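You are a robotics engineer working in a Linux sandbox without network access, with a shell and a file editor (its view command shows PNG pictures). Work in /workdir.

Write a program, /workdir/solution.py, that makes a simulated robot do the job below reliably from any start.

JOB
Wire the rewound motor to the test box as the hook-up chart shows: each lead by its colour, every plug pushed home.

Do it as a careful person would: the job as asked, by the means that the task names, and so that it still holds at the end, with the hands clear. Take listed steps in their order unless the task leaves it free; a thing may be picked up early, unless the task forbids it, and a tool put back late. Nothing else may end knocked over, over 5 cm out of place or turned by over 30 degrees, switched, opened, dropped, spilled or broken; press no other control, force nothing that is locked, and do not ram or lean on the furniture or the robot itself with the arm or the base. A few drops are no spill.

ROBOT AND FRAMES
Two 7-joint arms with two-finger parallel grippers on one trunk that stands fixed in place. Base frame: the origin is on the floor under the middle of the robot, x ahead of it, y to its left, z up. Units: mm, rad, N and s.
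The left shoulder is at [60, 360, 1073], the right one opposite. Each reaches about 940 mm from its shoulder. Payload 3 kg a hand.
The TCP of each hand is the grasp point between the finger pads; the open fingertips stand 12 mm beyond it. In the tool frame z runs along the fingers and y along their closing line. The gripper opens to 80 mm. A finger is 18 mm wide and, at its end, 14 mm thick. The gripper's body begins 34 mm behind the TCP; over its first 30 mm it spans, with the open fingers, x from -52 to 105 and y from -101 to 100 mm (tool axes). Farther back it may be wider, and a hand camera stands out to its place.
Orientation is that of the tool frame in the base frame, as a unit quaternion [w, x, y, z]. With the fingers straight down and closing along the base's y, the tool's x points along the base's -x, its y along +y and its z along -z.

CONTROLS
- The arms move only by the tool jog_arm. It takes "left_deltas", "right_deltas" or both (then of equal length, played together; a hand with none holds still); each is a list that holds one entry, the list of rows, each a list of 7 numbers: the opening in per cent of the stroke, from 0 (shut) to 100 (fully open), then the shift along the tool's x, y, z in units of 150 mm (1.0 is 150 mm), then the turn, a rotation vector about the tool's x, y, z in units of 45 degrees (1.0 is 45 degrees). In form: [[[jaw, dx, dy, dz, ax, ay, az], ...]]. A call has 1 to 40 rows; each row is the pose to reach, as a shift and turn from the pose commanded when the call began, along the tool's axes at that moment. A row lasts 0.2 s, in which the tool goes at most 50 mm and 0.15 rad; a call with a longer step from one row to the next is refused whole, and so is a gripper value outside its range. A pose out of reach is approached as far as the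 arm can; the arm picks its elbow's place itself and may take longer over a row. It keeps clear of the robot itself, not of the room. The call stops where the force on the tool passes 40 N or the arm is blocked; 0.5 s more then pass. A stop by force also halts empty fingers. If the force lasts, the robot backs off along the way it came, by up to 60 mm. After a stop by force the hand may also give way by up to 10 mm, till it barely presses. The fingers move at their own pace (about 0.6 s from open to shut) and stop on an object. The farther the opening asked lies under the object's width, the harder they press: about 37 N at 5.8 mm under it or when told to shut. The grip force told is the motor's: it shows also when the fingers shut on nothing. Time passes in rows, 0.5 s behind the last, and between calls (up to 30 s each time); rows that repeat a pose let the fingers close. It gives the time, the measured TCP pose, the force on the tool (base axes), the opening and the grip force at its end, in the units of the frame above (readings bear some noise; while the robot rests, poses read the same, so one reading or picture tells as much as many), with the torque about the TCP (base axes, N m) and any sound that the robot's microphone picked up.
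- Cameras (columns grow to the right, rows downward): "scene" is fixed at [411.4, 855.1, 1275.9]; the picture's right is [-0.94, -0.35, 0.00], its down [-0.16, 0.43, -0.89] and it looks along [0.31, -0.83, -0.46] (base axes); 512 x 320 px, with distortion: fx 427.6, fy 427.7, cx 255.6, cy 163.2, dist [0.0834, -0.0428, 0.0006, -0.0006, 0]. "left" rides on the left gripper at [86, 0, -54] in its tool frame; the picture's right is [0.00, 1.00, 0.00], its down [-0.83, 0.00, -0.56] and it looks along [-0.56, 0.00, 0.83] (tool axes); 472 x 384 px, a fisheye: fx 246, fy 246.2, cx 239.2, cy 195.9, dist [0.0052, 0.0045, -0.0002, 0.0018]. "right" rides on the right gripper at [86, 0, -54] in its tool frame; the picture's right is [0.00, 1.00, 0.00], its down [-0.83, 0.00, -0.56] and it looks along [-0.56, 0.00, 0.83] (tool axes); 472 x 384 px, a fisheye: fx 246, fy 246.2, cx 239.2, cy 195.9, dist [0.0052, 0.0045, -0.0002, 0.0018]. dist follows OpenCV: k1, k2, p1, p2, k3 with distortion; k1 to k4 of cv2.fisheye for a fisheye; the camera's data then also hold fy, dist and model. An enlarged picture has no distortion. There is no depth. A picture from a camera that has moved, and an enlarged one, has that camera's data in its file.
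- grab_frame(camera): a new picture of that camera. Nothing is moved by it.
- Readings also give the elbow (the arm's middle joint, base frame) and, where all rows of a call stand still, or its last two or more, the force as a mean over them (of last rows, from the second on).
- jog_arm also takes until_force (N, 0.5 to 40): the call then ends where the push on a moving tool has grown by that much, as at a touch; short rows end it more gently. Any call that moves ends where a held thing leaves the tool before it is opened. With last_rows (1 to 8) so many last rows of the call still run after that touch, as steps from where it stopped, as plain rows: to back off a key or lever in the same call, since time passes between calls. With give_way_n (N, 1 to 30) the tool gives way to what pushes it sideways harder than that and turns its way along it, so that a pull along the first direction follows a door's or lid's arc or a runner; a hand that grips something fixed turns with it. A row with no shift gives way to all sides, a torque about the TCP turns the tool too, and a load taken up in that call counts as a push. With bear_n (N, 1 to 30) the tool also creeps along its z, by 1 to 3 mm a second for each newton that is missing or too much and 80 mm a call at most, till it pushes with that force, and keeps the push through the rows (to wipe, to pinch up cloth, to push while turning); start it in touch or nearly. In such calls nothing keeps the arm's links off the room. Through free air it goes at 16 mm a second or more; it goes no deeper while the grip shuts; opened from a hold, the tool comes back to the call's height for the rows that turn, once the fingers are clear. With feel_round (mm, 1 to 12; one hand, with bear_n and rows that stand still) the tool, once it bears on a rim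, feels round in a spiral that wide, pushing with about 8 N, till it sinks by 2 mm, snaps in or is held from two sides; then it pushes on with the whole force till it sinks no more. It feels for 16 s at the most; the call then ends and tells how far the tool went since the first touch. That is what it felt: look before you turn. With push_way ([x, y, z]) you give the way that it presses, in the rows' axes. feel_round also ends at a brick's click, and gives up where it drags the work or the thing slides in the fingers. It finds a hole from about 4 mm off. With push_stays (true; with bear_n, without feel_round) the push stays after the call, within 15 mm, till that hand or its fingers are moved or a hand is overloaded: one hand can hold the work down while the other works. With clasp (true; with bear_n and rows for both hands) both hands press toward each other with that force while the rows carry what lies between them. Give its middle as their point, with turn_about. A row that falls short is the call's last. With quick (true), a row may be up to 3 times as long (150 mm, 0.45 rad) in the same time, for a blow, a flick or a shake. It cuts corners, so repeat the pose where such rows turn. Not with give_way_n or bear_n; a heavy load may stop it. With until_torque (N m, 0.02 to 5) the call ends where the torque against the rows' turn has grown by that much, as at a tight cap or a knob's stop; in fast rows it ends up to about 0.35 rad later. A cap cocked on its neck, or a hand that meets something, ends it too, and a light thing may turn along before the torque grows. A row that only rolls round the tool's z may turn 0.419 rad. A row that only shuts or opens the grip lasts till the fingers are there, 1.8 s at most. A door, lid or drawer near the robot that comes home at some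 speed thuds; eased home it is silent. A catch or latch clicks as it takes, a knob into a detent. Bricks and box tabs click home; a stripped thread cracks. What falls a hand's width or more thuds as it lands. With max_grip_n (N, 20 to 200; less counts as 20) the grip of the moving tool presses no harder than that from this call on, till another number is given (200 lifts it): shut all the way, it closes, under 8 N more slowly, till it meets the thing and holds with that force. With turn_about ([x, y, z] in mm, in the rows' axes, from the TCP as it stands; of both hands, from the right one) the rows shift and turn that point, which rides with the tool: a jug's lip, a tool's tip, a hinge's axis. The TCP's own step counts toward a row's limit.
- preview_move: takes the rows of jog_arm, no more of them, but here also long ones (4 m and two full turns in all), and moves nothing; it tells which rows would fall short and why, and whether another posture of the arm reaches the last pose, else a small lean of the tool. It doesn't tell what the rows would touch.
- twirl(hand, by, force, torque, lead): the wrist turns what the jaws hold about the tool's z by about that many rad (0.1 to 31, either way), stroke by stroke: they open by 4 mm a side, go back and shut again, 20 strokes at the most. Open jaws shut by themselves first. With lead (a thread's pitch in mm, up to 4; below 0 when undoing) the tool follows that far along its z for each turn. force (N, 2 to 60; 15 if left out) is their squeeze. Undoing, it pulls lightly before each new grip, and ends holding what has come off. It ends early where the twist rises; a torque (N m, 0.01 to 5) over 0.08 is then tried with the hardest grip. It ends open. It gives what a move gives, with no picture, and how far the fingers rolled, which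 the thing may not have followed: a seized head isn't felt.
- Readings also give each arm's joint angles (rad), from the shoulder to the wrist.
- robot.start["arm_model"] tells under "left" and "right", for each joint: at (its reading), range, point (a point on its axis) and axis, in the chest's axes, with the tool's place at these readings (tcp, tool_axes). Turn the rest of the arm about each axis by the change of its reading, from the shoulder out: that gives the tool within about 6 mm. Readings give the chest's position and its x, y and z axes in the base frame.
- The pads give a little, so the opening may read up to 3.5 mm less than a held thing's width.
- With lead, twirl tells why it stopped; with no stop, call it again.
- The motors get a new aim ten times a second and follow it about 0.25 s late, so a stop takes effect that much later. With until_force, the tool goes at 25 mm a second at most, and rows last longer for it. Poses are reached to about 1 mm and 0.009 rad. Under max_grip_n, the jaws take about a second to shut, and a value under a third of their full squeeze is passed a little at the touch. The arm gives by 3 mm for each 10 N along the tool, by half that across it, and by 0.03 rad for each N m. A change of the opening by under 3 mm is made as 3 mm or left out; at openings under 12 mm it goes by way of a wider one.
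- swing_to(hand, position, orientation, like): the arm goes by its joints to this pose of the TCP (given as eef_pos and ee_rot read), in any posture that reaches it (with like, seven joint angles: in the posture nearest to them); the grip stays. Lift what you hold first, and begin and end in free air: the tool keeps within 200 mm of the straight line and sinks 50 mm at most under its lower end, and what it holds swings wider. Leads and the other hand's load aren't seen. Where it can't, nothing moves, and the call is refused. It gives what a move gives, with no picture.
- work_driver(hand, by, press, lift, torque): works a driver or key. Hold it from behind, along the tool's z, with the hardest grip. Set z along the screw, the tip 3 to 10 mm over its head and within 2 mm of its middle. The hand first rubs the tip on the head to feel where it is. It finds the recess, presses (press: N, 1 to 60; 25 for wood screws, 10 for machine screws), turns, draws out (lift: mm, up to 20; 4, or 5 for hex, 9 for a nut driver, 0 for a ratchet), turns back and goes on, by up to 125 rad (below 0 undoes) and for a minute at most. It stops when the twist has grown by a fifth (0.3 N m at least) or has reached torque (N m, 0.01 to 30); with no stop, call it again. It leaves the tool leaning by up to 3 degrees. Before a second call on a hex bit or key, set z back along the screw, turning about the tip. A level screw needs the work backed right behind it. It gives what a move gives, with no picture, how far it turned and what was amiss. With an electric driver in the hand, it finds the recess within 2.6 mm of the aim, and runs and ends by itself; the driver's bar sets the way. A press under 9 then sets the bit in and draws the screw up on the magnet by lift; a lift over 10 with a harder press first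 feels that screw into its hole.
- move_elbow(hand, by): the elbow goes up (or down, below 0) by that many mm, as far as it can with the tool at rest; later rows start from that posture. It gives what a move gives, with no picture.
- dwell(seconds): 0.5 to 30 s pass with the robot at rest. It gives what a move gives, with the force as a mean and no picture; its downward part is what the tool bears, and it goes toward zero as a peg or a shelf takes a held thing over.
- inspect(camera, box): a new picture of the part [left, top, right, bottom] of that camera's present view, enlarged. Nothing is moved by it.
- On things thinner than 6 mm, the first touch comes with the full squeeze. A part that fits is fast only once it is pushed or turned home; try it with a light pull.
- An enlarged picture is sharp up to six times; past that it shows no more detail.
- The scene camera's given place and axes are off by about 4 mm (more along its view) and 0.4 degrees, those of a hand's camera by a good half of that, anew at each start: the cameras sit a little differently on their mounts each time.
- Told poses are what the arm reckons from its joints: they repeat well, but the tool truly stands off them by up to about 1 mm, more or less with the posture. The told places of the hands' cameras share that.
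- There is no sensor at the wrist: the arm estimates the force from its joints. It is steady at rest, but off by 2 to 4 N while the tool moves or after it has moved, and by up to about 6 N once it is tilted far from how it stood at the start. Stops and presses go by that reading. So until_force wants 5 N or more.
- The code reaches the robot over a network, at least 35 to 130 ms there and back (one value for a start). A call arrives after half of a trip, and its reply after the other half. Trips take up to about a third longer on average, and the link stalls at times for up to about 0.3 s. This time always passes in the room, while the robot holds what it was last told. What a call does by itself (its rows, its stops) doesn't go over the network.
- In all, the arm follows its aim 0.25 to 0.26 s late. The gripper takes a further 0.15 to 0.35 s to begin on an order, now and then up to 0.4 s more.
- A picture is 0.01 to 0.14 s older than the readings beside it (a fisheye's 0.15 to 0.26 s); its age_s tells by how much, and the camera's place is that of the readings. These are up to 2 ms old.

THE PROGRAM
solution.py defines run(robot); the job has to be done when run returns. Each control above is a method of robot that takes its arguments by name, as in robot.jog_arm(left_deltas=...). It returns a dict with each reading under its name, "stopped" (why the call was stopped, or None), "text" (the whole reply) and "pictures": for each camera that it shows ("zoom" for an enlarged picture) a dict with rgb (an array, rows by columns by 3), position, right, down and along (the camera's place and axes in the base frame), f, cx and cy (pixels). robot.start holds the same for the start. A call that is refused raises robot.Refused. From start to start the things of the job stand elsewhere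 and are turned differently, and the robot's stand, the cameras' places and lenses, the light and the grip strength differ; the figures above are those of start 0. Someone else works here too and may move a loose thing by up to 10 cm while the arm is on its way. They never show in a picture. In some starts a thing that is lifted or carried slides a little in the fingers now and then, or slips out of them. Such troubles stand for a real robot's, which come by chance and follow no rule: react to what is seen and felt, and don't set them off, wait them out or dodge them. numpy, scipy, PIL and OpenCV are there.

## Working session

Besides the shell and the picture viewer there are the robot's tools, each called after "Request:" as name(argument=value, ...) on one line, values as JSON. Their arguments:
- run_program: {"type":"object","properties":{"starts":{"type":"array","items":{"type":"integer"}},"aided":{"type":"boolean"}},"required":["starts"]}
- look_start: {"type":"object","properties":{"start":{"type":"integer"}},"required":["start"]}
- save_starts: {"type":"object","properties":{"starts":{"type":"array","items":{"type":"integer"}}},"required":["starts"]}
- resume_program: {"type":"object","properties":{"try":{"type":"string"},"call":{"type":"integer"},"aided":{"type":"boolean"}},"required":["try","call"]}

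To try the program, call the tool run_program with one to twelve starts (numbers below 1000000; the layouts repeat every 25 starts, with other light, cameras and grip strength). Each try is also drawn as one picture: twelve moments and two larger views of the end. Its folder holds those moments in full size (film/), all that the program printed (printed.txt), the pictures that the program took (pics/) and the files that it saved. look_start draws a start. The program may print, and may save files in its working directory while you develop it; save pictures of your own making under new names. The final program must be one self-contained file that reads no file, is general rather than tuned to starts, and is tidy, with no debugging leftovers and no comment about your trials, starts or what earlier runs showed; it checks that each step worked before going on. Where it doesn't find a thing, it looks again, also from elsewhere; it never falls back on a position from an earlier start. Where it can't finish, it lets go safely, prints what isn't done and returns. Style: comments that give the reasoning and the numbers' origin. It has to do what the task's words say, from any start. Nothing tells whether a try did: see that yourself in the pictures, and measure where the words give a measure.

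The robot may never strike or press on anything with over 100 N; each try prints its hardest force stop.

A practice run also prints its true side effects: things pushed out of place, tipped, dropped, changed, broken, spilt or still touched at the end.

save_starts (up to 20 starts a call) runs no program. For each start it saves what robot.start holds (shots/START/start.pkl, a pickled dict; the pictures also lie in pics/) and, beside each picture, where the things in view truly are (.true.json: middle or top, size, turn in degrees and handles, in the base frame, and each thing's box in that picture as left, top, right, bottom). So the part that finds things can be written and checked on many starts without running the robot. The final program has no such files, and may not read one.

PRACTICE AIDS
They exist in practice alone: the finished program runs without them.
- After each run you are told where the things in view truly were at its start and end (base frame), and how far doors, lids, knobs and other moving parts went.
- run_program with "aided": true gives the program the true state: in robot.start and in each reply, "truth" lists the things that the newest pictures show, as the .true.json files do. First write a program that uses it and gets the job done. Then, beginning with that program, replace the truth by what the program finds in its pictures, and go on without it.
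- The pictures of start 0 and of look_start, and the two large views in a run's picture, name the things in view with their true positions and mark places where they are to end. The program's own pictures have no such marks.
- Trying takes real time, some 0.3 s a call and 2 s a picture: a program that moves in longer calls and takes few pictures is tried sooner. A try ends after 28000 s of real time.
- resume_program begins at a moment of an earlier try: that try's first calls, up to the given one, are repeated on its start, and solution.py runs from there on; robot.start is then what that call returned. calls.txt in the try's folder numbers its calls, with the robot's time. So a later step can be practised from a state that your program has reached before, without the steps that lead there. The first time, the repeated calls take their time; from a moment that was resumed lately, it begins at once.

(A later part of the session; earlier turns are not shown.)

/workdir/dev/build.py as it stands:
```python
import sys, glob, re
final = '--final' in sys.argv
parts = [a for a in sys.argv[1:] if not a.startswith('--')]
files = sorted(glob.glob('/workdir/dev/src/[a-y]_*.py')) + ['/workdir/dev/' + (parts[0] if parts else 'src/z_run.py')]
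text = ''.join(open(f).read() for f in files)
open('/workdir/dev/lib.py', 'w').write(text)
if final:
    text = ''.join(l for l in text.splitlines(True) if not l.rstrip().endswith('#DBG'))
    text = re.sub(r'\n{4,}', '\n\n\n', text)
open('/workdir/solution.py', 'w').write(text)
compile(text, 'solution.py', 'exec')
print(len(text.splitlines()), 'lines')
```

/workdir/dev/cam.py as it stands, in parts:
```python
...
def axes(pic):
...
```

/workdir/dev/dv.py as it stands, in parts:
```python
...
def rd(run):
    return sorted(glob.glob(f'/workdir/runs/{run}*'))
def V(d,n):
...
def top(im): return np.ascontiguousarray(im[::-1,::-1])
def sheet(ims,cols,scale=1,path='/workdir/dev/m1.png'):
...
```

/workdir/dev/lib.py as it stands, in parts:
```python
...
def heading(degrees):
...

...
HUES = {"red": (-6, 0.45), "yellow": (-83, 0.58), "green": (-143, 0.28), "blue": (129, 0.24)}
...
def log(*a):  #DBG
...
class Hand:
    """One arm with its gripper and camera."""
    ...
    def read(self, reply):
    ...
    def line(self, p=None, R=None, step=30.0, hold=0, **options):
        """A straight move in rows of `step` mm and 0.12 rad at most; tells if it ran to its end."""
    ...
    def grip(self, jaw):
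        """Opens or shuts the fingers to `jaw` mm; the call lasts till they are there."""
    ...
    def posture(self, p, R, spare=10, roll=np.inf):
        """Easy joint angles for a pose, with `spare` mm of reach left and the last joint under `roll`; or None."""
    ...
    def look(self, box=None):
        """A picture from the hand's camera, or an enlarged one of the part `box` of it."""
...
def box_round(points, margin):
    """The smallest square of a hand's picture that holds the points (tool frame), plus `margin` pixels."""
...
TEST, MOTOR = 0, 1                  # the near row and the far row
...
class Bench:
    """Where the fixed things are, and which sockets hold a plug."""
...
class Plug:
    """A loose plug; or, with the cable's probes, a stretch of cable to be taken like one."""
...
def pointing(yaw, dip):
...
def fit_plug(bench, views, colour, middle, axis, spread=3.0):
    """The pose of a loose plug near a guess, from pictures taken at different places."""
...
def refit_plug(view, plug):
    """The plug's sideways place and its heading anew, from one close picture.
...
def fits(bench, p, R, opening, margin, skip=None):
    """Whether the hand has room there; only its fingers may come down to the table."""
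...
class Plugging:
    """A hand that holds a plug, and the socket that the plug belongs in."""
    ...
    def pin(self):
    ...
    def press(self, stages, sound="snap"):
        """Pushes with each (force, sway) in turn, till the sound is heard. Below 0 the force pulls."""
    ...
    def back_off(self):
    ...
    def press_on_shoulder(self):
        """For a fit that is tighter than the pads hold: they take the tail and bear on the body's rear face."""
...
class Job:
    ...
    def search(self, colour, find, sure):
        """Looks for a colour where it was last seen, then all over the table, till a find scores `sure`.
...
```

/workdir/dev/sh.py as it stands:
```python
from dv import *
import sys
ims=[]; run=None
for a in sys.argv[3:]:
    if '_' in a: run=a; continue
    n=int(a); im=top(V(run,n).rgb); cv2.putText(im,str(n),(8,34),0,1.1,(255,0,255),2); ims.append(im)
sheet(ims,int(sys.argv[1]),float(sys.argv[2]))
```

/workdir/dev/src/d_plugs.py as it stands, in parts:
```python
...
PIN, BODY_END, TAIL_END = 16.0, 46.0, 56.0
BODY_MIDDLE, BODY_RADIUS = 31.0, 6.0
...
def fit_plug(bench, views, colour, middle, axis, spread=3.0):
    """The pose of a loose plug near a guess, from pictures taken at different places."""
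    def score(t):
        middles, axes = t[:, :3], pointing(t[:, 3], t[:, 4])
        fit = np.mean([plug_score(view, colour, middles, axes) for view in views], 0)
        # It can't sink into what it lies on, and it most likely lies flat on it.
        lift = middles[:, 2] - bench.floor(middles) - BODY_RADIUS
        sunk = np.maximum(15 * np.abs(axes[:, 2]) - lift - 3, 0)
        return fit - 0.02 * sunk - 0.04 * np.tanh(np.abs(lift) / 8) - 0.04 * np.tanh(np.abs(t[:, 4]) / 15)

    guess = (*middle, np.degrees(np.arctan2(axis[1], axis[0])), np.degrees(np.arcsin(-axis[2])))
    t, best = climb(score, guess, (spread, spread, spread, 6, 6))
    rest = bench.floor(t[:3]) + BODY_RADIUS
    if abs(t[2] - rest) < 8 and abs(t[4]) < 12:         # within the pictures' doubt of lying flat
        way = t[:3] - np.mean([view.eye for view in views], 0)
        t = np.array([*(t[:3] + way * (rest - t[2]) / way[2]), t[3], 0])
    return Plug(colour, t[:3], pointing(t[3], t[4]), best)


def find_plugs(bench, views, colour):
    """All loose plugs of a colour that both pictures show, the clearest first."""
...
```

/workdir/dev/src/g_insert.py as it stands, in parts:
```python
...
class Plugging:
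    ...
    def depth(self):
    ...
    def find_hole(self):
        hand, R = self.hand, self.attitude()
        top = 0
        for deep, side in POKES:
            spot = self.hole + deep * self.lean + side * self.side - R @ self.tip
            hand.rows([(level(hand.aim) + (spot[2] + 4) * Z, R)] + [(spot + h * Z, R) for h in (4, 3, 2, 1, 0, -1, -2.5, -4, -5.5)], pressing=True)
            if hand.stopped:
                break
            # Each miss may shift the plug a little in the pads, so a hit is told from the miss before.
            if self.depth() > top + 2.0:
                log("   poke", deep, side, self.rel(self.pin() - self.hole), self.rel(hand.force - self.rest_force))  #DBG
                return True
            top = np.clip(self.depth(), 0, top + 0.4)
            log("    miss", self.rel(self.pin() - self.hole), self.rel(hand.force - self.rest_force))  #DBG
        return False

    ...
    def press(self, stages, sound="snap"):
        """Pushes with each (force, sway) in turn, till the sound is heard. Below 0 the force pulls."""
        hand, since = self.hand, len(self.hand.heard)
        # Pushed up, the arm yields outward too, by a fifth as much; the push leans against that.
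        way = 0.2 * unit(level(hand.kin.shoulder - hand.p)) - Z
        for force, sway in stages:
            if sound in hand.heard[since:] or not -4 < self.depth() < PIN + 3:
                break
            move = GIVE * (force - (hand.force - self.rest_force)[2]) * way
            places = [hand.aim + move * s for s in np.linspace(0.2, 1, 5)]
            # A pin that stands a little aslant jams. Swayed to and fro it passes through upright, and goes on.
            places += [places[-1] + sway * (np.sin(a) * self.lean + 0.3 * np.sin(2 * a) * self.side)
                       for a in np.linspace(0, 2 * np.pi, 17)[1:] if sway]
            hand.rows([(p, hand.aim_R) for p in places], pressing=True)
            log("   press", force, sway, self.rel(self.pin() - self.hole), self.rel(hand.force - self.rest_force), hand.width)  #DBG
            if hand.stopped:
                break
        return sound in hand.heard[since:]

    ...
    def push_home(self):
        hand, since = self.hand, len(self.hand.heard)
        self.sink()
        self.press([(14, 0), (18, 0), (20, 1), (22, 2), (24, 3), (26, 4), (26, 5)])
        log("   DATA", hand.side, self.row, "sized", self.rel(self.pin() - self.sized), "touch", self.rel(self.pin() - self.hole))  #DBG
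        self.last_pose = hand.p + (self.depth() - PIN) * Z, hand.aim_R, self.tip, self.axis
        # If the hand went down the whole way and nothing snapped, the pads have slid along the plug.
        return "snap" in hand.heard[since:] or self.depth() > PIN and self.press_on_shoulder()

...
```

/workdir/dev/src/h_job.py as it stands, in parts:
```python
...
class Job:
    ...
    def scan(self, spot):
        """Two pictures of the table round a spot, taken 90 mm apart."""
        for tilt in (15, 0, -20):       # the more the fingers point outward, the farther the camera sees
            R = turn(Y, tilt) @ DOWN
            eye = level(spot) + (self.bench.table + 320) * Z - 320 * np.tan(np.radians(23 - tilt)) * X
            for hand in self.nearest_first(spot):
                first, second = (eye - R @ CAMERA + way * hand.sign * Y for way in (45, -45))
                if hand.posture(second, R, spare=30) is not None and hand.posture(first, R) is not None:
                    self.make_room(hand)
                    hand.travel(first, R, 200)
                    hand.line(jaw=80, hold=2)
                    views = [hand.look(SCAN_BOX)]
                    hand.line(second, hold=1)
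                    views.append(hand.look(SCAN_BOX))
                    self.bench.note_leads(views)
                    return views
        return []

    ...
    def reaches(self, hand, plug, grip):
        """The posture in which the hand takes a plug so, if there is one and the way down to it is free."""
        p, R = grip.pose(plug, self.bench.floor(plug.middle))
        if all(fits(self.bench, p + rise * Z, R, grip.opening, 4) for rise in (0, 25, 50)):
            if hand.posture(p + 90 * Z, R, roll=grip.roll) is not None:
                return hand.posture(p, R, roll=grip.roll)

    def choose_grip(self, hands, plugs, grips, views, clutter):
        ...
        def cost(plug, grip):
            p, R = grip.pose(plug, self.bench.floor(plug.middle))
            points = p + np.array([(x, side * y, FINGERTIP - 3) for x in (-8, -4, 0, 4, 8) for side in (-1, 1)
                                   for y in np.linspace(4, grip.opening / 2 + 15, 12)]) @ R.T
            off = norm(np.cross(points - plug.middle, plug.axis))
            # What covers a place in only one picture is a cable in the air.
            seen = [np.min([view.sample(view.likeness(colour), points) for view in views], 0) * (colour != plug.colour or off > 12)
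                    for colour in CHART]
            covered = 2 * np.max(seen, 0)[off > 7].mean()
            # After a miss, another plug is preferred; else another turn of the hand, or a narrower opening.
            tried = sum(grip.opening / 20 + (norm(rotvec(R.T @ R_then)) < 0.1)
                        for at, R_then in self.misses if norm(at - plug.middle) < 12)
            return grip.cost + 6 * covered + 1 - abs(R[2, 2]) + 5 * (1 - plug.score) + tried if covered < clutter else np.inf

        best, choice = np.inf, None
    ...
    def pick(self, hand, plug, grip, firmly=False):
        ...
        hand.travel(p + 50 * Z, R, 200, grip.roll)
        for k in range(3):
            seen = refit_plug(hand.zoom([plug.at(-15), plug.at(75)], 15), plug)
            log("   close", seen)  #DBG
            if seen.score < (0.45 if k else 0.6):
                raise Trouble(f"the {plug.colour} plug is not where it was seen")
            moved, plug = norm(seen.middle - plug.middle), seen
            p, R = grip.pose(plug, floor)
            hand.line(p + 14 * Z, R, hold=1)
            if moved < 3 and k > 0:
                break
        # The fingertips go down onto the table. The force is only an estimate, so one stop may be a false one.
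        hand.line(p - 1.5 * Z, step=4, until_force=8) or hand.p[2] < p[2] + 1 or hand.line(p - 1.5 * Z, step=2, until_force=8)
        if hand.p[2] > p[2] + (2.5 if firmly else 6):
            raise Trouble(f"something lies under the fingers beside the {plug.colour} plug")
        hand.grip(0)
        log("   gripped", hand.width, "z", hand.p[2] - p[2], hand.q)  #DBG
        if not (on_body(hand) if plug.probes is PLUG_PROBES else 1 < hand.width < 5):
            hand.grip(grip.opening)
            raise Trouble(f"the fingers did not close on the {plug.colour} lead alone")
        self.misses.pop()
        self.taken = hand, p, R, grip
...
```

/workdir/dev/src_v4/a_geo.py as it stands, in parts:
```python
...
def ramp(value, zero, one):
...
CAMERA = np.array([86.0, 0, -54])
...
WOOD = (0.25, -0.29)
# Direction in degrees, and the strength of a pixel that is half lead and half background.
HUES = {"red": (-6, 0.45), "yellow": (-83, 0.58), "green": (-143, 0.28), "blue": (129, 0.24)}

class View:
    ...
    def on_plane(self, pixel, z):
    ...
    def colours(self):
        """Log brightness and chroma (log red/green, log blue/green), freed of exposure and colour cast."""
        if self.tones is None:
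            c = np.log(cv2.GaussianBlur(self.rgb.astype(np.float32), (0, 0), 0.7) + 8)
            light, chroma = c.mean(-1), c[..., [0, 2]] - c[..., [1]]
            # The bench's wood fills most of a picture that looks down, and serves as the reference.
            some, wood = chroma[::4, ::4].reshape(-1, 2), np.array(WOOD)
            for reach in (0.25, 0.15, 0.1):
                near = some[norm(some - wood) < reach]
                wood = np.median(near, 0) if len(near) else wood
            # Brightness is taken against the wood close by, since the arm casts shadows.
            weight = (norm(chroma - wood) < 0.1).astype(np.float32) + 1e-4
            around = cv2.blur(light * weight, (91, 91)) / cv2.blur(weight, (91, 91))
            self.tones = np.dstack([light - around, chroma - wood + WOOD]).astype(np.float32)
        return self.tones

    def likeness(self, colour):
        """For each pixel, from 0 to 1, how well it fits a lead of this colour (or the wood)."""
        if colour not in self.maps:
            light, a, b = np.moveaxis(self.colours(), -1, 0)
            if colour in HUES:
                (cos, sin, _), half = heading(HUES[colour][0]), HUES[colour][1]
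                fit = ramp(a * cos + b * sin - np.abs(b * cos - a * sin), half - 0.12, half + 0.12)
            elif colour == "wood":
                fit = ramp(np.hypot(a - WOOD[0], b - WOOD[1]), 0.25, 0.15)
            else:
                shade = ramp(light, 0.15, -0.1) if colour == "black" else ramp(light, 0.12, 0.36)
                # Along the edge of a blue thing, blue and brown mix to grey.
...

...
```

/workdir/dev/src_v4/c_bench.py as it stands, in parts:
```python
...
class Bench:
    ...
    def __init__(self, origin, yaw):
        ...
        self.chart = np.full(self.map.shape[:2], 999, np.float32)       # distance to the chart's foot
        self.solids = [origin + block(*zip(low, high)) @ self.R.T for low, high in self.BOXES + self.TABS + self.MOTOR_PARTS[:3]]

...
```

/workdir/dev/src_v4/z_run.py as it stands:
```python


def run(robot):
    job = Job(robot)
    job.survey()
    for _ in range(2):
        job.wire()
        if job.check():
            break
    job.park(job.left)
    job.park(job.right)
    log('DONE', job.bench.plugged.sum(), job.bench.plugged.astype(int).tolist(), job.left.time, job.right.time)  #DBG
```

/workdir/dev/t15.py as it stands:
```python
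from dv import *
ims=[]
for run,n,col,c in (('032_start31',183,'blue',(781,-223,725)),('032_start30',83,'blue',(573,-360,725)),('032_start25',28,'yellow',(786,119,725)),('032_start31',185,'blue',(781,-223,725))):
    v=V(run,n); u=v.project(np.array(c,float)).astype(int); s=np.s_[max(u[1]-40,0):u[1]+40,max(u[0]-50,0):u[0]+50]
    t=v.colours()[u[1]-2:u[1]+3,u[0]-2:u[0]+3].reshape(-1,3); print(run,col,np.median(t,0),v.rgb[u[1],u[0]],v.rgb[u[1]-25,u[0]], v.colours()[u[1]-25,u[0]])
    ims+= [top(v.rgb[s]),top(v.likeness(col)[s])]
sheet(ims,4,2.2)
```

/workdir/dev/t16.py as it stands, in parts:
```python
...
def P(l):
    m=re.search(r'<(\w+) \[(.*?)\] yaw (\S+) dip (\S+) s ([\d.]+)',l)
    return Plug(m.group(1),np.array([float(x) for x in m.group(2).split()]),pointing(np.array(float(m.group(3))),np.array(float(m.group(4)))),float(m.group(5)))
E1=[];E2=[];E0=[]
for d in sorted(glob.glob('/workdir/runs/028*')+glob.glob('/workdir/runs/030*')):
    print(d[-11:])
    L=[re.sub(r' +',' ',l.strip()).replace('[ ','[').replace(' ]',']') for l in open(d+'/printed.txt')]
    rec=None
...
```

View /workdir/dev/m1.png

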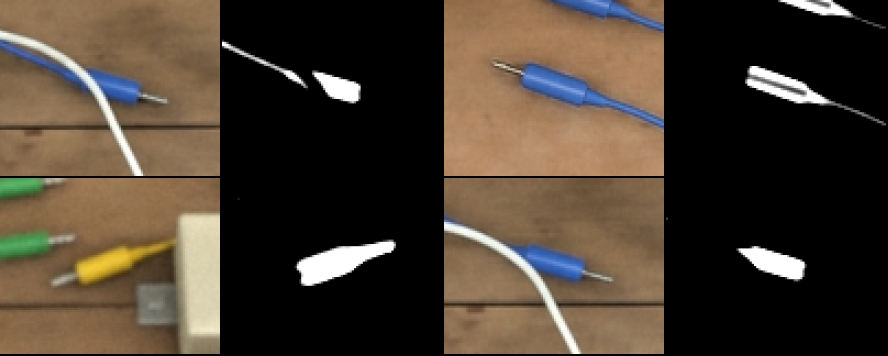

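```bash
cd /workdir/dev; cat > ed.py <<'E'
def sub(p,old,new):
    p='/workdir/dev/src/'+p; s=open(p).read(); assert s.count(old)==1,(p,old,s.count(old)); open(p,'w').write(s.replace(old,new))
E
python3 - <<'E'
from ed import sub
sub('a_geo.py','''            # The bench's wood fills most of a picture that looks down, and serves as the reference.
            some, wood = chroma[::4, ::4].reshape(-1, 2), np.array(WOOD)
''','''            # The bench's wood fills most of a picture that looks down, and serves as the reference;
            # the beige floor, which shows in front of the bench, is left out.
            pixels = np.stack(np.meshgrid(*(np.arange(0, n, 4) for n in light.shape[::-1])), -1)
            on_bench = self.on_plane(pixels, self.bench.table)[..., 0] > self.bench.origin[0] - 130
            some, wood = chroma[::4, ::4][on_bench], np.array(WOOD)
''')
sub('a_geo.py','''            elif colour == "wood":
                fit = ramp(np.hypot(a - WOOD[0], b - WOOD[1]), 0.25, 0.15)
''','')
sub('a_geo.py','how well it fits a lead of this colour (or the wood).','how well it fits a lead of this colour.')
sub('c_bench.py','for low, high in self.BOXES + self.TABS + self.MOTOR_PARTS[:3]]','for low, high in self.BOXES + self.MOTOR_PARTS[:3]]')
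sub('d_plugs.py','''        sunk = np.maximum(15 * np.abs(axes[:, 2]) - lift - 3, 0)
        return fit - 0.02 * sunk - 0.04 * np.tanh(np.abs(lift) / 8) - 0.04 * np.tanh(np.abs(t[:, 4]) / 15)
''','''        sunk = np.maximum(np.maximum(15 * axes[:, 2], -BODY_MIDDLE * axes[:, 2] - 4) - lift - 3, 0)
        dip = np.abs(t[:, 4])
        return fit - 0.02 * sunk - 0.04 * np.tanh(np.abs(lift) / 8) - 0.05 * np.tanh(dip / 10) - 0.001 * dip
''')
sub('d_plugs.py','abs(t[4]) < 12:','abs(t[4]) < 18:')
sub('h_job.py','''        """Two pictures of the table round a spot, taken 90 mm apart."""''','''        """Two pictures of the table round a spot, taken 90 mm apart; aslant, which is across the way that most plugs lie."""''')
sub('h_job.py','''(eye - R @ CAMERA + way * hand.sign * Y for way in (45, -45))''','''(eye - R @ CAMERA + way * (X + hand.sign * Y) for way in (32, -32))''')
sub('h_job.py','''if hand.posture(second, R, spare=30) is not None and hand.posture(first, R) is not None:''','''if hand.posture(second, R, spare=30) is not None and hand.posture(first, R, spare=20) is not None:''')
sub('h_job.py','''fits(self.bench, p + rise * Z, R, grip.opening, 4) for''','''fits(self.bench, p + rise * Z, R, grip.opening + 6, 4) for''')
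sub('h_job.py','''            return grip.cost + 6 * covered + 1 - abs(R[2, 2]) + 5 * (1 - plug.score) + tried if covered < clutter else np.inf
''','''            doubt = 5 * (1 - plug.score) + 4 * abs(plug.axis[2])
            return grip.cost + 6 * covered + 1 - abs(R[2, 2]) + doubt + tried if covered < clutter else np.inf
''')
sub('h_job.py','''            hand.line(p + 14 * Z, R, hold=1)
''','''            hand.line(p + 14 * Z, R, step=5, hold=1, until_force=12)
''')
sub('h_job.py','''        hand.line(p - 1.5 * Z, step=4, until_force=8) or hand.p[2] < p[2] + 1 or hand.line(p - 1.5 * Z, step=2, until_force=8)
''','''        for _ in range(2):
            if hand.line(p - 1.5 * Z, R, step=2, until_force=8) or hand.p[2] < p[2] + 1:
                break
''')
sub('g_insert.py','''        """Pushes with each (force, sway) in turn, till the sound is heard. Below 0 the force pulls."""''',
'''        """Pushes with each (force, sway) in turn, till the sound is heard. Below 0 the force pulls.

        The snap comes 3 mm before the end, and a tight plug stays there; so the push goes on while the plug does.
        """''')
sub('g_insert.py','''            if sound in hand.heard[since:] or not -4 < self.depth() < PIN + 3:
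                break
            move =''','''            before = self.depth()
            move =''')
sub('g_insert.py','''            if hand.stopped:
                break
        return sound in hand.heard[since:]''','''            done = sound in hand.heard[since:] and self.depth() < before + 0.5
            if done or hand.stopped or not -4 < self.depth() < PIN + 4:
                break
        return sound in hand.heard[since:]''')
sub('g_insert.py','''(24, 3), (26, 4), (26, 5)])''','''(24, 3), (26, 4), (26, 5), (27, 3), (27, 4)])''')
E
python3 build.py; python3 t15.py | head -3; cat > t17.py <<'E'
from dv import *
import re,io,contextlib,sys
# re-run the plug finder on the recorded scans and show what changes
for d in sorted(glob.glob('/workdir/runs/'+sys.argv[1]+'*')):
    L=[re.sub(r' +',' ',l.strip()).replace('[ ','[').replace(' ]',']') for l in open(d+'/printed.txt')]
    for l in L:
        if l.startswith('picture'): n=int(l.split()[1])
        if l.startswith('search'):
            col=l.split()[1]; old=re.findall(r'<\w+ \[(.*?)\] yaw (\S+) dip (\S+) s ([\d.]+)',l)
            if old and all(o[2] in('0','-0') and float(o[3])>0.8 and float(o[0].split()[2])<727 for o in old): continue
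            if old and float(old[0][0].split()[2])<722: continue
            vs=[V(d,n-1),V(d,n)]; ps=find_plugs(vs[0].bench,vs,col)
            if old or ps: print(d[-2:],n,col[:3],' '.join('(%s z%s d%s %s)'%(o[1],o[0].split()[2][:3],o[2],o[3]) for o in old),' => ',' '.join('(%.0f z%d d%.0f %.2f)'%(np.degrees(np.arctan2(p.axis[1],p.axis[0])),p.middle[2],np.degrees(np.arcsin(-p.axis[2])),p.score) for p in ps))
E
python3 t17.py 032
```

```text
1508 lines
032_start31 blue [ 0.06 -0.35  0.48] [ 69 110 192] [147 121  88] [ 0.1   0.27 -0.33]
032_start30 blue [ 0.05 -0.38  0.46] [ 90 129 201] [176 136 101] [ 0.04  0.23 -0.25]
032_start25 yellow [ 0.32  0.21 -1.19] [233 193  58] [129 101  69] [-0.    0.27 -0.34]
25 8 bla (87 z724 d-0 0.88) (85 z724 d-0 0.80)  =>  (87 z724 d-0 0.87) (85 z724 d-0 0.80)
25 28 yel (111 z724 d-0 0.74)  =>  (111 z724 d-0 0.74)
30 8 bla (102 z724 d-0 0.74)  =>  (102 z724 d-0 0.74)
30 17 bla (-135 z724 d-0 0.74)  =>  (-135 z724 d-0 0.74)
30 28 yel (134 z734 d0 0.83)  =>  (134 z734 d-0 0.84)
30 30 yel (134 z735 d0 0.84)  =>  (134 z735 d0 0.84)
30 39 bla (-135 z724 d-0 0.74)  =>  (-135 z724 d-0 0.74)
30 41 bla (-134 z724 d-0 0.76)  =>  (-134 z724 d-0 0.76)
30 83 blu (72 z724 d-0 0.76) (70 z724 d-0 0.74)  =>  (72 z724 d-0 0.93) (70 z724 d-0 0.91)
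31 8 bla (86 z726 d20 0.80) (84 z724 d-0 0.79)  =>  (88 z724 d-0 0.81) (84 z724 d-0 0.79)
31 27 bla (92 z724 d-0 0.81) (170 z724 d-0 0.72)  =>  (93 z724 d-0 0.84) (170 z724 d-0 0.79)
31 47 bla   =>  (-140 z724 d-0 0.76)
31 49 bla   =>  (-134 z724 d-0 0.73)
31 62 bla   =>  (-141 z724 d-0 0.80)
31 64 bla   =>  (-141 z724 d-0 0.85)
31 66 bla   =>  (-141 z724 d-0 0.76)
31 129 whi (-23 z724 d-0 0.92) (128 z734 d35 0.68)  =>  (-24 z724 d-0 0.94)
31 135 whi (-23 z724 d-0 0.89) (94 z737 d58 0.67)  =>  (-24 z724 d-0 0.90)
31 141 whi (-24 z724 d-0 0.90) (95 z734 d57 0.66)  =>  (-24 z724 d-0 0.90)
31 146 whi (-23 z724 d-0 0.92) (117 z728 d24 0.82)  =>  (-24 z724 d-0 0.92) (127 z724 d-0 0.78)
31 183 blu (-110 z724 d-0 0.71)  =>  (-110 z724 d-0 0.71)
31 185 blu (-78 z734 d58 0.75)  =>  (-109 z724 d-0 0.74)
31 188 blu (-109 z724 d-0 0.71)  =>  (-109 z724 d-0 0.71)
31 190 blu (-78 z734 d59 0.79)  =>  (-108 z724 d-0 0.72)
32 8 bla (92 z724 d-0 0.80) (90 z724 d-0 0.76)  =>  (93 z724 d-0 0.79) (90 z724 d-0 0.76)
32 17 bla (-123 z724 d-0 0.71)  =>  (-123 z724 d-0 0.71)
32 19 bla (-123 z724 d-0 0.72)  =>  (-123 z724 d-0 0.73)
32 21 bla (-123 z724 d-0 0.69)  =>  (-123 z724 d-0 0.69)
32 23 bla (-96 z727 d24 0.73)  =>  (-110 z724 d-0 0.69)
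32 36 yel (110 z724 d-0 0.80)  =>  (110 z724 d-0 0.80)
32 42 yel (132 z724 d-0 0.80)  =>  (132 z724 d-0 0.80)
32 51 bla (-123 z724 d-0 0.71)  =>  (-123 z724 d-0 0.71)
32 53 bla (-123 z724 d-0 0.75)  =>  (-123 z724 d-0 0.76)
32 73 whi (89 z724 d-0 0.94) (86 z725 d14 0.94)  =>  (91 z724 d-0 0.96) (89 z724 d-0 0.94)
32 122 blu   =>  (94 z724 d-0 0.93) (92 z724 d-0 0.90)
34 8 bla (86 z724 d-0 0.81) (84 z724 d-0 0.77)  =>  (86 z724 d-0 0.81) (84 z724 d-0 0.77)
34 17 bla (-130 z724 d-0 0.77)  =>  (-130 z724 d-0 0.77)
34 19 yel (-96 z735 d0 0.88) (-91 z738 d-0 0.83)  =>  (-96 z734 d-0 0.88) (-91 z738 d-0 0.83)
34 74 bla (-137 z724 d-0 0.80)  =>  (-137 z724 d-0 0.80)
35 8 bla (76 z724 d-0 0.82) (81 z724 d-0 0.80)  =>  (76 z724 d-0 0.82) (81 z724 d-0 0.80)
35 17 bla (-135 z724 d-0 0.80)  =>  (-135 z724 d-0 0.80)
35 19 yel (-120 z724 d-0 0.80) (-120 z724 d-0 0.78)  =>  (-120 z724 d-0 0.80) (-120 z724 d-0 0.78)
35 28 yel (120 z724 d-0 0.77) (132 z724 d-0 0.68) (-61 z724 d-0 0.68)  =>  (120 z724 d-0 0.77) (132 z724 d-0 0.68) (-61 z724 d-0 0.68)
35 30 yel (121 z724 d-0 0.77) (-61 z724 d-0 0.66)  =>  (121 z724 d-0 0.77) (-61 z724 d-0 0.66)
35 34 yel (119 z724 d-0 0.79) (-61 z724 d-0 0.68) (131 z724 d-0 0.68)  =>  (119 z724 d-0 0.79) (-61 z724 d-0 0.68) (131 z724 d-0 0.68)
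35 74 gre (-60 z724 d-0 0.91) (-65 z727 d25 0.83)  =>  (-60 z724 d-0 0.91) (-70 z724 d-0 0.80)
35 85 blu   =>  (101 z724 d-0 0.94) (95 z724 d-0 0.92)
35 125 red (128 z724 d-0 0.90) (-46 z764 d-0 0.66)  =>  (128 z724 d-0 0.90) (-46 z764 d-0 0.66)
36 32 yel (-118 z737 d-0 0.88)  =>  (-118 z737 d-0 0.88)
36 34 yel (-119 z737 d0 0.88)  =>  (-119 z737 d0 0.88)
36 119 whi (-132 z736 d-0 0.91)  =>  (-132 z736 d-0 0.91)
```

```bash
cd /workdir/dev; cat > t18.py <<'E'
from dv import *
import re,sys,lib
col=sys.argv[1]; ths=[float(a) for a in sys.argv[2:]]
def P(l):
    m=re.search(r'<(\w+) \[(.*?)\] yaw (\S+) dip (\S+) s ([\d.]+)',l)
    return Plug(m.group(1),np.array([float(x) for x in m.group(2).split()]),pointing(np.array(float(m.group(3))),np.array(float(m.group(4)))),float(m.group(5)))
S=[];C=[]
for d in sorted(glob.glob('/workdir/runs/028*')+glob.glob('/workdir/runs/030*')+glob.glob('/workdir/runs/032*')):
    L=[re.sub(r' +',' ',l.strip()).replace('[ ','[').replace(' ]',']') for l in open(d+'/printed.txt')]
    rows=[];cl=[]
    for l in L:
        if l.startswith('picture'): n=int(l.split()[1])
        if l.startswith('search '+col) and '<' in l and len(rows)<3:
            p=P(l)
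            if p.middle[2]<722: continue
            r=[]
            for th in ths:
                lib.HUES[col]=(lib.HUES[col][0],th); vs=[V(d,n-1),V(d,n)]; q=fit_plug(vs[0].bench,vs,col,p.middle,p.axis); r.append((q.score,q.middle[2]>728))
            rows.append(r)
        if l.startswith('close <'+col) and len(cl)<4:
            p=P(l); r=[]
            if p.middle[2]<722: continue
            for th in ths:
                lib.HUES[col]=(lib.HUES[col][0],th); r.append(refit_plug(V(d,n),p).score)
            cl.append(r)
    rows=np.array(rows); S.append(rows); C+=cl; print(d[-2:],rows[...,0].mean(0),rows[...,1].sum(0),np.min(cl,0))
S=np.concatenate(S); print(S[...,0].mean(0),S[...,0].min(0),S[...,1].sum(0),np.mean(C,0))
E
python3 t18.py yellow 0.58 0.66 0.74 0.82
```

```text
50 [0.85 0.87 0.9  0.9 ] [0. 0. 0. 0.] [0.92 0.91 0.91 0.9 ]
53 [0.84 0.87 0.9  0.88] [0. 0. 0. 0.] [0.89 0.89 0.87 0.84]
26 [0.89 0.91 0.89 0.81] [1. 0. 0. 0.] [0.89 0.88 0.87 0.86]
27 [0.85 0.89 0.92 0.92] [0. 0. 0. 0.] [0.96 0.96 0.96 0.95]
29 [0.84 0.88 0.92 0.91] [1. 0. 0. 0.] [0.94 0.93 0.93 0.92]
33 [0.89 0.9  0.87 0.79] [0. 0. 0. 0.] [0.96 0.95 0.95 0.94]
25 [0.84 0.89 0.91 0.91] [0. 0. 0. 0.] [0.92 0.91 0.91 0.9 ]
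30 [0.86 0.87 0.85 0.78] [2. 2. 1. 0.] [0.91 0.9  0.9  0.88]
31 [0.94 0.92 0.88 0.77] [0. 0. 0. 0.] [0.86 0.86 0.85 0.84]
32 [0.81 0.76 0.67 0.56] [0. 0. 0. 0.] [0.95 0.94 0.94 0.93]
34 [0.89 0.89 0.85 0.76] [1. 0. 0. 0.] [0.88 0.87 0.87 0.86]
35 [0.78 0.82 0.86 0.88] [0. 0. 0. 0.] [0.9  0.91 0.92 0.93]
36 [0.9  0.92 0.91 0.86] [1. 1. 1. 1.] [0.87 0.88 0.88 0.86]
[0.86 0.88 0.87 0.83] [0.74 0.71 0.56 0.4 ] [6. 3. 2. 1.] [0.95 0.95 0.95 0.95]
```

```bash
cd /workdir/dev; python3 - <<'E'
from ed import sub
sub('a_geo.py','"yellow": (-83, 0.58)','"yellow": (-83, 0.64)')
E
python3 build.py; f=/workdir/runs/032_start36; awk '$2>=228 && $2<=292' $f/calls.txt | tr '\n' ';'; echo; grep -n "tight\|done = " src/g_insert.py; sed -n 1,30p e8.py
```

```text
1508 lines
125 228.9 s jog_arm;126 232.0 s jog_arm;127 232.1 s inspect;128 233.0 s jog_arm;129 233.8 s jog_arm;130 233.8 s inspect;131 234.8 s jog_arm;132 235.5 s jog_arm;133 235.6 s inspect;134 236.8 s jog_arm;135 238.1 s jog_arm;136 238.2 s inspect;137 239.0 s jog_arm;138 242.0 s jog_arm;139 242.0 s inspect;140 243.1 s jog_arm;141 245.7 s jog_arm;142 247.4 s jog_arm;143 249.0 s jog_arm;144 250.5 s jog_arm;145 255.3 s jog_arm;146 260.1 s jog_arm;147 264.8 s jog_arm;148 269.6 s jog_arm;149 270.5 s jog_arm;150 272.7 s jog_arm;151 273.7 s jog_arm;152 278.9 s jog_arm;153 279.9 s jog_arm;154 281.7 s swing_to;155 283.7 s jog_arm;156 283.7 s inspect;157 285.4 s jog_arm;158 285.5 s inspect;159 287.8 s swing_to;160 288.9 s jog_arm;161 289.0 s inspect;162 290.5 s jog_arm;163 290.6 s inspect;
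142:        The snap comes 3 mm before the end, and a tight plug stays there; so the push goes on while the plug does.
156:            done = sound in hand.heard[since:] and self.depth() < before + 0.5
172:        """For a fit that is tighter than the pads hold: they take the tail and bear on the body's rear face."""
from dv import *
import lib, re, sys
lib.log=lambda *a:None
# clutter share for the picks of earlier runs
for run in sys.argv[1:]:
    n=0; pend=None; lines=open(rd(run)[0]+'/printed.txt').read().split('\n')
    for i,l in enumerate(lines):
        if l.startswith('   picture'): n=int(l.split()[1])
        m=re.match(r'   pick (\w+) <(\w+) \[(.*?)\] yaw (\S+) dip (\S+) s (\S+)> <grip (\S+) skew (\S+) open (\S+)>',l)
        if m:
            views=[V(run,n-1),V(run,n)]; plug=Plug(m[2],np.array(m[3].split(),float),pointing(np.array(float(m[4])),np.array(float(m[5]))))
            a=int(m[7]); grip=Grip(a,{44:41,-90:38.5}.get(a,33),skew=int(m[8]))
            pass
            p, R = grip.pose(plug, views[0].bench.floor(plug.middle))
            sweep = np.array([[(x, side * y, FINGERTIP - 3) for x in (-8, -4, 0, 4, 8) for y in np.linspace(4, grip.opening / 2 + 13, 12)] for side in (-1, 1)])
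            points = p + sweep @ R.T
            off = norm(np.cross(points - plug.middle, plug.axis))
            seen = {c: np.min([view.sample(view.likeness(c), points) for view in views], 0) * (off > (12 if c == plug.colour else 7)) for c in CHART}
            covered = np.average(np.max(list(seen.values()), 0), 1, off > 7)
            covered = (covered, max(seen, key=lambda c: seen[c].sum()))
            res=next(x for x in lines[i+1:] if x.startswith(('   gripped','With')))
            print(n,m[2],m[7],m[8],covered,res[:60] if res[0]=='W' else res[:22])
```

```bash
cd /workdir/dev; cat > e9.py <<'E'


def run(robot):
    h = Hand(robot, "right"); h.jaw = 0
    h.bench = Bench(np.array([697.0, -100, 759.0]), 0)
    pl = Plugging(h, MOTOR, 3, heading(199), np.zeros(3), Z)
    pl.tip = (pl.hole - 14.83 * Z - h.p) @ h.R
    pl.rest_force = h.force - 25.6 * Z
    for st in ((26, 5), (27, 3), (27, 4)):
        pl.press([st])
E
python3 build.py e9.py
```

```text
1499 lines
```

Request:
resume_program(try="032_start36", call=148)

```text
start 36: the program ran to its end; ended at 284 s after 3 calls; force stops 1, the hardest at 40 N; side effects: test yellow lead a is still touched; picture: runs/033_start36/film.png
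truly, at the start (base frame, mm): red test lead middle [658.0, 232.0, 723.0]; red plug middle [616.0, 132.0, 726.0], turned -8.0 degrees; red plug middle [658.0, 131.0, 726.0], turned 145.0 degrees; blue test lead middle [608.0, -467.0, 723.0]; blue plug middle [616.0, -362.0, 726.0], turned 152.0 degrees; blue plug middle [658.0, -375.0, 726.0], turned 96.0 degrees; yellow test lead middle [735.0, 208.0, 722.0]; yellow plug middle [709.0, 106.0, 726.0], turned 4.0 degrees; yellow plug middle [753.0, 104.0, 726.0], turned 168.0 degrees; black test lead middle [731.0, -425.0, 723.0]; black plug middle [719.0, -321.0, 726.0], turned 164.0 degrees; black plug middle [763.0, -325.0, 726.0], turned 3.0 degrees; green test lead middle [752.0, 281.0, 724.0]; green plug middle [741.0, 174.0, 726.0], turned 2.0 degrees; green plug middle [790.0, 183.0, 726.0], turned 10.0 degrees; white test lead middle [875.0, -412.0, 723.0]
truly, at the end (base frame, mm): red test lead middle [649.0, 234.0, 722.0]; red plug middle [616.0, 131.0, 726.0], turned -7.0 degrees; red plug middle [657.0, 132.0, 726.0], turned 13.0 degrees; blue test lead middle [608.0, -467.0, 723.0]; blue plug middle [616.0, -362.0, 726.0], turned 152.0 degrees; blue plug middle [658.0, -375.0, 726.0], turned 96.0 degrees; yellow test lead middle [791.0, -153.0, 773.0]; yellow plug middle [812.0, -120.0, 774.0], turned -62.0 degrees; yellow plug middle [706.0, -286.0, 728.0], turned -88.0 degrees; black test lead middle [836.0, -180.0, 770.0]; black plug middle [812.0, -80.0, 773.0], turned 27.0 degrees; black plug middle [744.0, -302.0, 726.0], turned 129.0 degrees; green test lead middle [720.0, 286.0, 724.0]; green plug middle [637.0, 197.0, 727.0], turned -26.0 degrees; green plug middle [788.0, 182.0, 726.0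], turned 24.0 degrees; white test lead middle [875.0, -412.0, 723.0]
    heard: snap
   press 26 5 [  0.21  -0.05 -15.13] [-2.46  0.85 23.8 ] 11.5
   press 27 3 [  0.62  -0.11 -15.63] [ 0.57  0.12 26.2 ] 11.5
   press 27 4 [  0.39  -0.16 -16.12] [-1.98  1.   28.7 ] 11.5
```

```bash
cd /workdir/dev; cat > e9.py <<'E'


def run(robot):
    h = Hand(robot, "right"); h.jaw = 0
    h.bench = Bench(np.array([697.0, -100, 759.0]), 0)
    pl = Plugging(h, MOTOR, 3, heading(199), np.zeros(3), Z)
    pivot = np.array([17.5, 0, 28.28]) - 36 * np.array([np.sin(np.radians(41)), 0, np.cos(np.radians(41))])
    pl.tip = pivot + (-36 * Z) @ h.R
    pl.hole = pl.pin() + 14.83 * Z
    log(pl.hole, pl.tip, h.p, h.force)
    pl.rest_force = h.force - 25.6 * Z
    box = box_round(np.array([pl.tip + 8 * Z, pl.tip - 60 * Z]), 30)
    h.look(box)
    grip0 = h.grip
    def grip(j):
        grip0(j); log("grip", j, h.width, h.p, h.force); h.look(box)
    h.grip = grip
    log(pl.press_on_shoulder())
    h.look(box)
    pl.back_off()
E
python3 build.py e9.py
```

```text
1509 lines
```

Request:
resume_program(try="032_start36", call=148)

```text
start 36: the program ran to its end; ended at 300 s after 19 calls; force stops 1, the hardest at 43 N; side effects: none; picture: runs/034_start36/film.png
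truly, at the start (base frame, mm): red test lead middle [658.0, 232.0, 723.0]; red plug middle [616.0, 132.0, 726.0], turned -8.0 degrees; red plug middle [658.0, 131.0, 726.0], turned 145.0 degrees; blue test lead middle [608.0, -467.0, 723.0]; blue plug middle [616.0, -362.0, 726.0], turned 152.0 degrees; blue plug middle [658.0, -375.0, 726.0], turned 96.0 degrees; yellow test lead middle [735.0, 208.0, 722.0]; yellow plug middle [709.0, 106.0, 726.0], turned 4.0 degrees; yellow plug middle [753.0, 104.0, 726.0], turned 168.0 degrees; black test lead middle [731.0, -425.0, 723.0]; black plug middle [719.0, -321.0, 726.0], turned 164.0 degrees; black plug middle [763.0, -325.0, 726.0], turned 3.0 degrees; green test lead middle [752.0, 281.0, 724.0]; green plug middle [741.0, 174.0, 726.0], turned 2.0 degrees; green plug middle [790.0, 183.0, 726.0], turned 10.0 degrees; white test lead middle [875.0, -412.0, 723.0]
truly, at the end (base frame, mm): red test lead middle [649.0, 234.0, 722.0]; red plug middle [616.0, 131.0, 726.0], turned -7.0 degrees; red plug middle [657.0, 132.0, 726.0], turned 13.0 degrees; blue test lead middle [608.0, -467.0, 723.0]; blue plug middle [616.0, -362.0, 726.0], turned 152.0 degrees; blue plug middle [658.0, -375.0, 726.0], turned 96.0 degrees; yellow test lead middle [791.0, -153.0, 773.0]; yellow plug middle [811.0, -120.0, 774.0], turned -58.0 degrees; yellow plug middle [706.0, -286.0, 728.0], turned -96.0 degrees; black test lead middle [836.0, -181.0, 770.0]; black plug middle [812.0, -80.0, 773.0], turned 27.0 degrees; black plug middle [744.0, -302.0, 726.0], turned 129.0 degrees; green test lead middle [720.0, 286.0, 724.0]; green plug middle [637.0, 197.0, 727.0], turned -26.0 degrees; green plug middle [788.0, 182.0, 726.0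], turned 24.0 degrees; white test lead middle [875.0, -412.0, 723.0]
    heard: snap
[ 811.35 -121.36  763.81] [14.4   0.22 30.69] [ 806.  -123.2  782.4] [-1.6  3.2 26.8]
   picture 1 right t 269.6
grip 20 20.4 [ 805.7 -123.3  782.7] [-0.8  3.3  0.8]
   picture 2 right t 273.0
grip 7 7.0 [ 808.7 -122.8  808.4] [0.1 2.1 2.5]
   picture 3 right t 275.7
   stopped right [ 808.7 -122.6  807.5] stopped in row 7 (right hand): the force on the tool changed by as much as was asked; the commanded pose now lies on the row's line, as far along as the tool got [0.6 1.1 2.3]
grip 0 5.2 [ 808.5 -122.5  807.7] [-0.3  1.4  1.5]
   picture 4 right t 279.1
   press 16 3 [  4.47   0.25 -17.59] [-2.47 -0.73 13.3 ] 5.2
   press 20 6 [  4.18   0.18 -18.  ] [-2.48  1.7  18.8 ] 5.2
   press 24 8 [  4.99   0.18 -18.5 ] [-2.81  0.44 22.7 ] 5.5
   stopped right [ 807.2 -123.2  806.4] stopped in row 6 (right hand): the force on the tool passed its limit at 43 N (the readings are from after the stop); the commanded pose is now the measured one [-1.5  2.3  5.4]
   press 28 4 [  5.51   0.09 -18.8 ] [0.2  0.88 4.2 ] 5.2
False
   picture 5 right t 295.0
grip 20 20.4 [ 808.2 -123.3  805.6] [1.8 1.5 2.2]
   picture 6 right t 297.6
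```

```bash
cd /workdir/dev; python3 build.py; python3 sh.py 6 0.36 034_start36 1 2 3 4 5 6
```

```text
1508 lines
```

View /workdir/dev/m1.png

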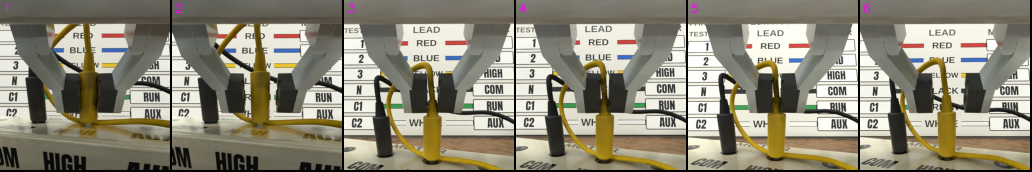

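```bash
cd /workdir/dev; cat > t15.py <<'E'
from dv import *
ims=[top(V('032_start36',n).rgb) for n in (26,29,30)]+[top(V('034_start36',n).rgb)[200:440,120:360].repeat(2,0).repeat(2,1) for n in (1,3,6)]
sheet(ims,3,0.62)
E
python3 t15.py
```

```text
(no output)
```

View /workdir/dev/m1.png

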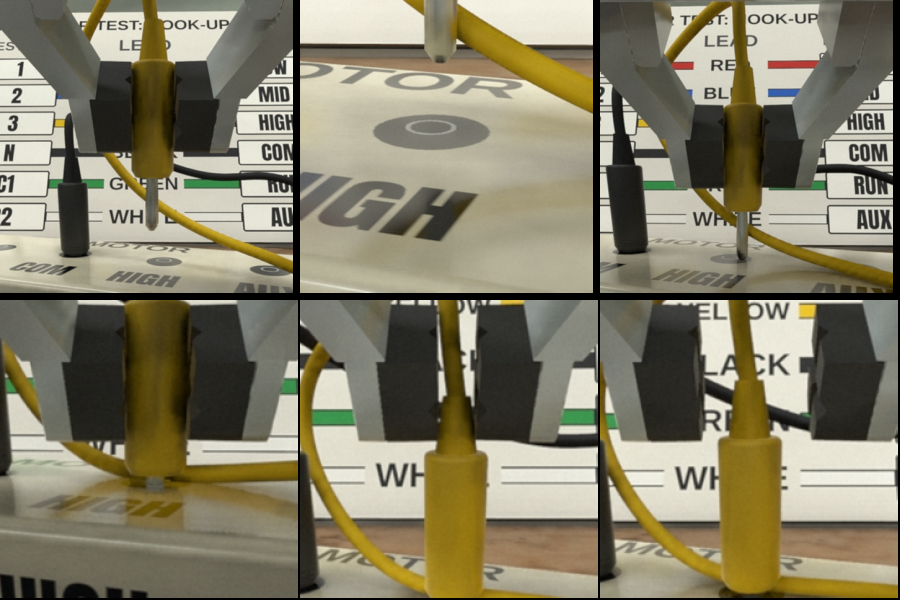

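```bash
cd /workdir/dev; cat > t15.py <<'E'
import glob,re,numpy as np
rows=[]
for d in sorted(glob.glob('/workdir/runs/028*')+glob.glob('/workdir/runs/030*')+glob.glob('/workdir/runs/032*')):
    L=[re.sub(r' +',' ',l.strip()).replace('[ ','[').replace(' ]',']') for l in open(d+'/printed.txt')]
    seq=[];snap=False
    for l in L:
        if l.startswith('====='): col=l.split()[1]
        if l.startswith('poke'): seq=[];snap=False
        if l.startswith('heard: snap'): snap=True
        if l.startswith('press'):
            v=[[float(x) for x in g.split()] for g in re.findall(r'\[(.*?)\]',l)]; seq.append((int(l.split()[1]),-v[0][2],v[1][2]))
        if l.startswith('DATA') and snap:
            rows.append((int(l.split()[2]),d[-2:],col[:3],seq))
for r in (1,0):
    R=[x for x in rows if x[0]==r]; dep=np.array([x[3][-1][1] for x in R]); jump=np.array([x[3][-1][1]-(x[3][-2][1] if len(x[3])>1 else 10) for x in R])
    print('row',r,len(R),'depth',np.percentile(dep,[0,5,25,50,75,100]).round(1),'jump',np.percentile(jump,[0,5,25,50,75,100]).round(1))
    for x,j in zip(R,jump):
        if j<1.6 or x[3][-1][0]>22 or x[3][-1][1]<14.8: print('   ',x[1],x[2],' '.join('%d:%.1f/%.0f'%s for s in x[3]))
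E
python3 t15.py
```

```text
row 1 85 depth [-1.7  4.6 15.3 15.9 16.5 20.3] jump [-11.9  -8.5   3.5   4.3   4.6   8.4]
    50 bla 14:8.8/9 18:9.8/15 20:14.1/15
    50 yel 14:9.4/10 18:12.9/13 20:14.7/17
    50 whi 14:10.9/10 18:14.8/12
    50 blu 14:8.9/12 18:9.9/16 20:13.7/15
    53 yel 14:8.9/10 18:12.5/13 20:14.3/16 -12:15.0/-14 -17:13.1/-13 -21:1.2/2
    53 red 14:9.6/10 18:14.2/11
    53 gre 14:8.1/11 18:8.6/17 20:8.9/20 22:12.5/15 24:14.6/20
    53 blu 14:10.9/10 -12:13.7/-11 -17:4.4/-3
    53 blu 14:9.8/11 18:13.4/12
    27 yel 14:8.4/11 18:9.9/13 20:11.1/17 22:12.1/22 24:16.3/20
    27 red 14:9.9/10 18:11.8/16 20:14.6/16
    27 whi 14:6.8/12 18:7.0/17 20:8.2/19 22:12.4/17 24:17.2/16
    27 blu 14:9.6/10 18:11.1/17 20:11.6/19 22:13.7/19 24:16.2/18
    29 blu 14:7.0/14 18:7.0/17 20:8.0/17 22:12.1/18 24:15.7/16
    33 yel 14:10.2/11 18:11.1/15 20:14.8/15
    33 gre 14:6.1/13 18:6.2/16 20:6.4/19 22:6.5/22 24:13.1/15 26:17.8/18
    25 whi 14:6.5/14 18:6.7/16 20:6.8/19 22:11.6/16 24:16.8/16
    30 red 14:6.4/14 18:6.7/16 20:7.6/20 22:11.7/16 24:15.9/18
    30 gre 14:6.9/12 18:8.1/17 20:10.1/16 22:11.2/20 24:15.6/20
    31 bla 14:10.1/10 18:11.2/15 20:15.6/14 -12:15.9/-15 -17:13.4/-14 -21:3.8/-0
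    31 bla 14:9.8/9 18:11.1/15 20:15.6/14 -12:15.4/-15 -17:13.3/-16 -21:4.0/1
    31 bla 14:9.4/8 18:10.6/17 20:11.5/17 22:16.1/15 -12:16.0/-14 -17:6.6/-7 -21:-1.7/-1
    31 bla 14:9.5/9 18:10.4/16 20:11.2/20 22:11.5/19 24:15.9/18
    31 red 14:8.2/11 18:8.3/16 20:13.7/13 22:15.6/18 24:20.3/16
    31 whi 14:7.8/12 18:10.8/14 20:11.8/17 22:14.3/18 24:16.8/21
    32 whi 14:5.9/14 18:6.2/17 20:10.2/15 22:11.4/20 24:12.3/22 26:16.5/17
    32 gre 14:7.4/12 18:7.6/19 20:7.9/19 22:12.7/16 24:17.3/17
    34 yel 14:7.7/10 18:8.1/16 20:11.7/15 22:15.0/16 -12:15.5/-16 -17:13.7/-16 -21:5.1/-0
    34 yel 14:7.5/10 18:7.7/17 20:8.0/19 22:8.6/21 24:11.5/20 26:15.8/19
    34 blu 14:7.9/13 18:8.1/15 20:11.8/16 22:12.0/20 24:16.4/19
    36 yel 14:9.4/10 18:11.0/14 20:11.7/20 22:13.0/20 24:14.1/21 26:14.8/26
    36 blu 14:7.4/12 18:9.5/14 20:10.7/17 22:12.6/16 24:15.6/19
row 0 78 depth [ 2.6 14.2 15.  15.7 16.  16.6] jump [-10.2   1.7   2.4   3.3   3.9   4.9]
    50 blu 14:11.2/10 18:14.4/14 20:16.0/19 -12:15.7/-14 -17:12.8/-14 -21:2.6/-1
    50 gre 14:9.8/10 18:10.9/17 20:11.8/21 22:14.4/17
    50 red 14:11.4/10 18:14.7/14
    53 yel 14:10.9/13 18:14.4/12
    53 gre 14:5.1/14 18:5.9/18 20:6.0/22 22:6.9/18 24:10.9/17
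    26 bla 14:9.9/10 18:11.7/19 20:14.5/12
    27 bla 14:13.8/9 18:15.3/15
    27 blu 14:9.6/10 18:13.2/13 20:14.2/19
    29 blu 14:10.9/10 18:14.2/12
    33 yel 14:11.4/13 18:14.6/10
    33 red 14:10.7/15 18:14.5/11
    25 bla 14:10.0/12 18:11.2/19 20:11.5/19 22:14.3/17 24:16.0/21
    32 red 14:11.6/13 18:14.4/12 20:16.0/20
    35 bla 14:11.3/11 18:14.7/14
    36 yel 14:10.8/12 18:11.9/17 20:14.8/15
    36 whi 14:10.8/12 18:14.0/16
```

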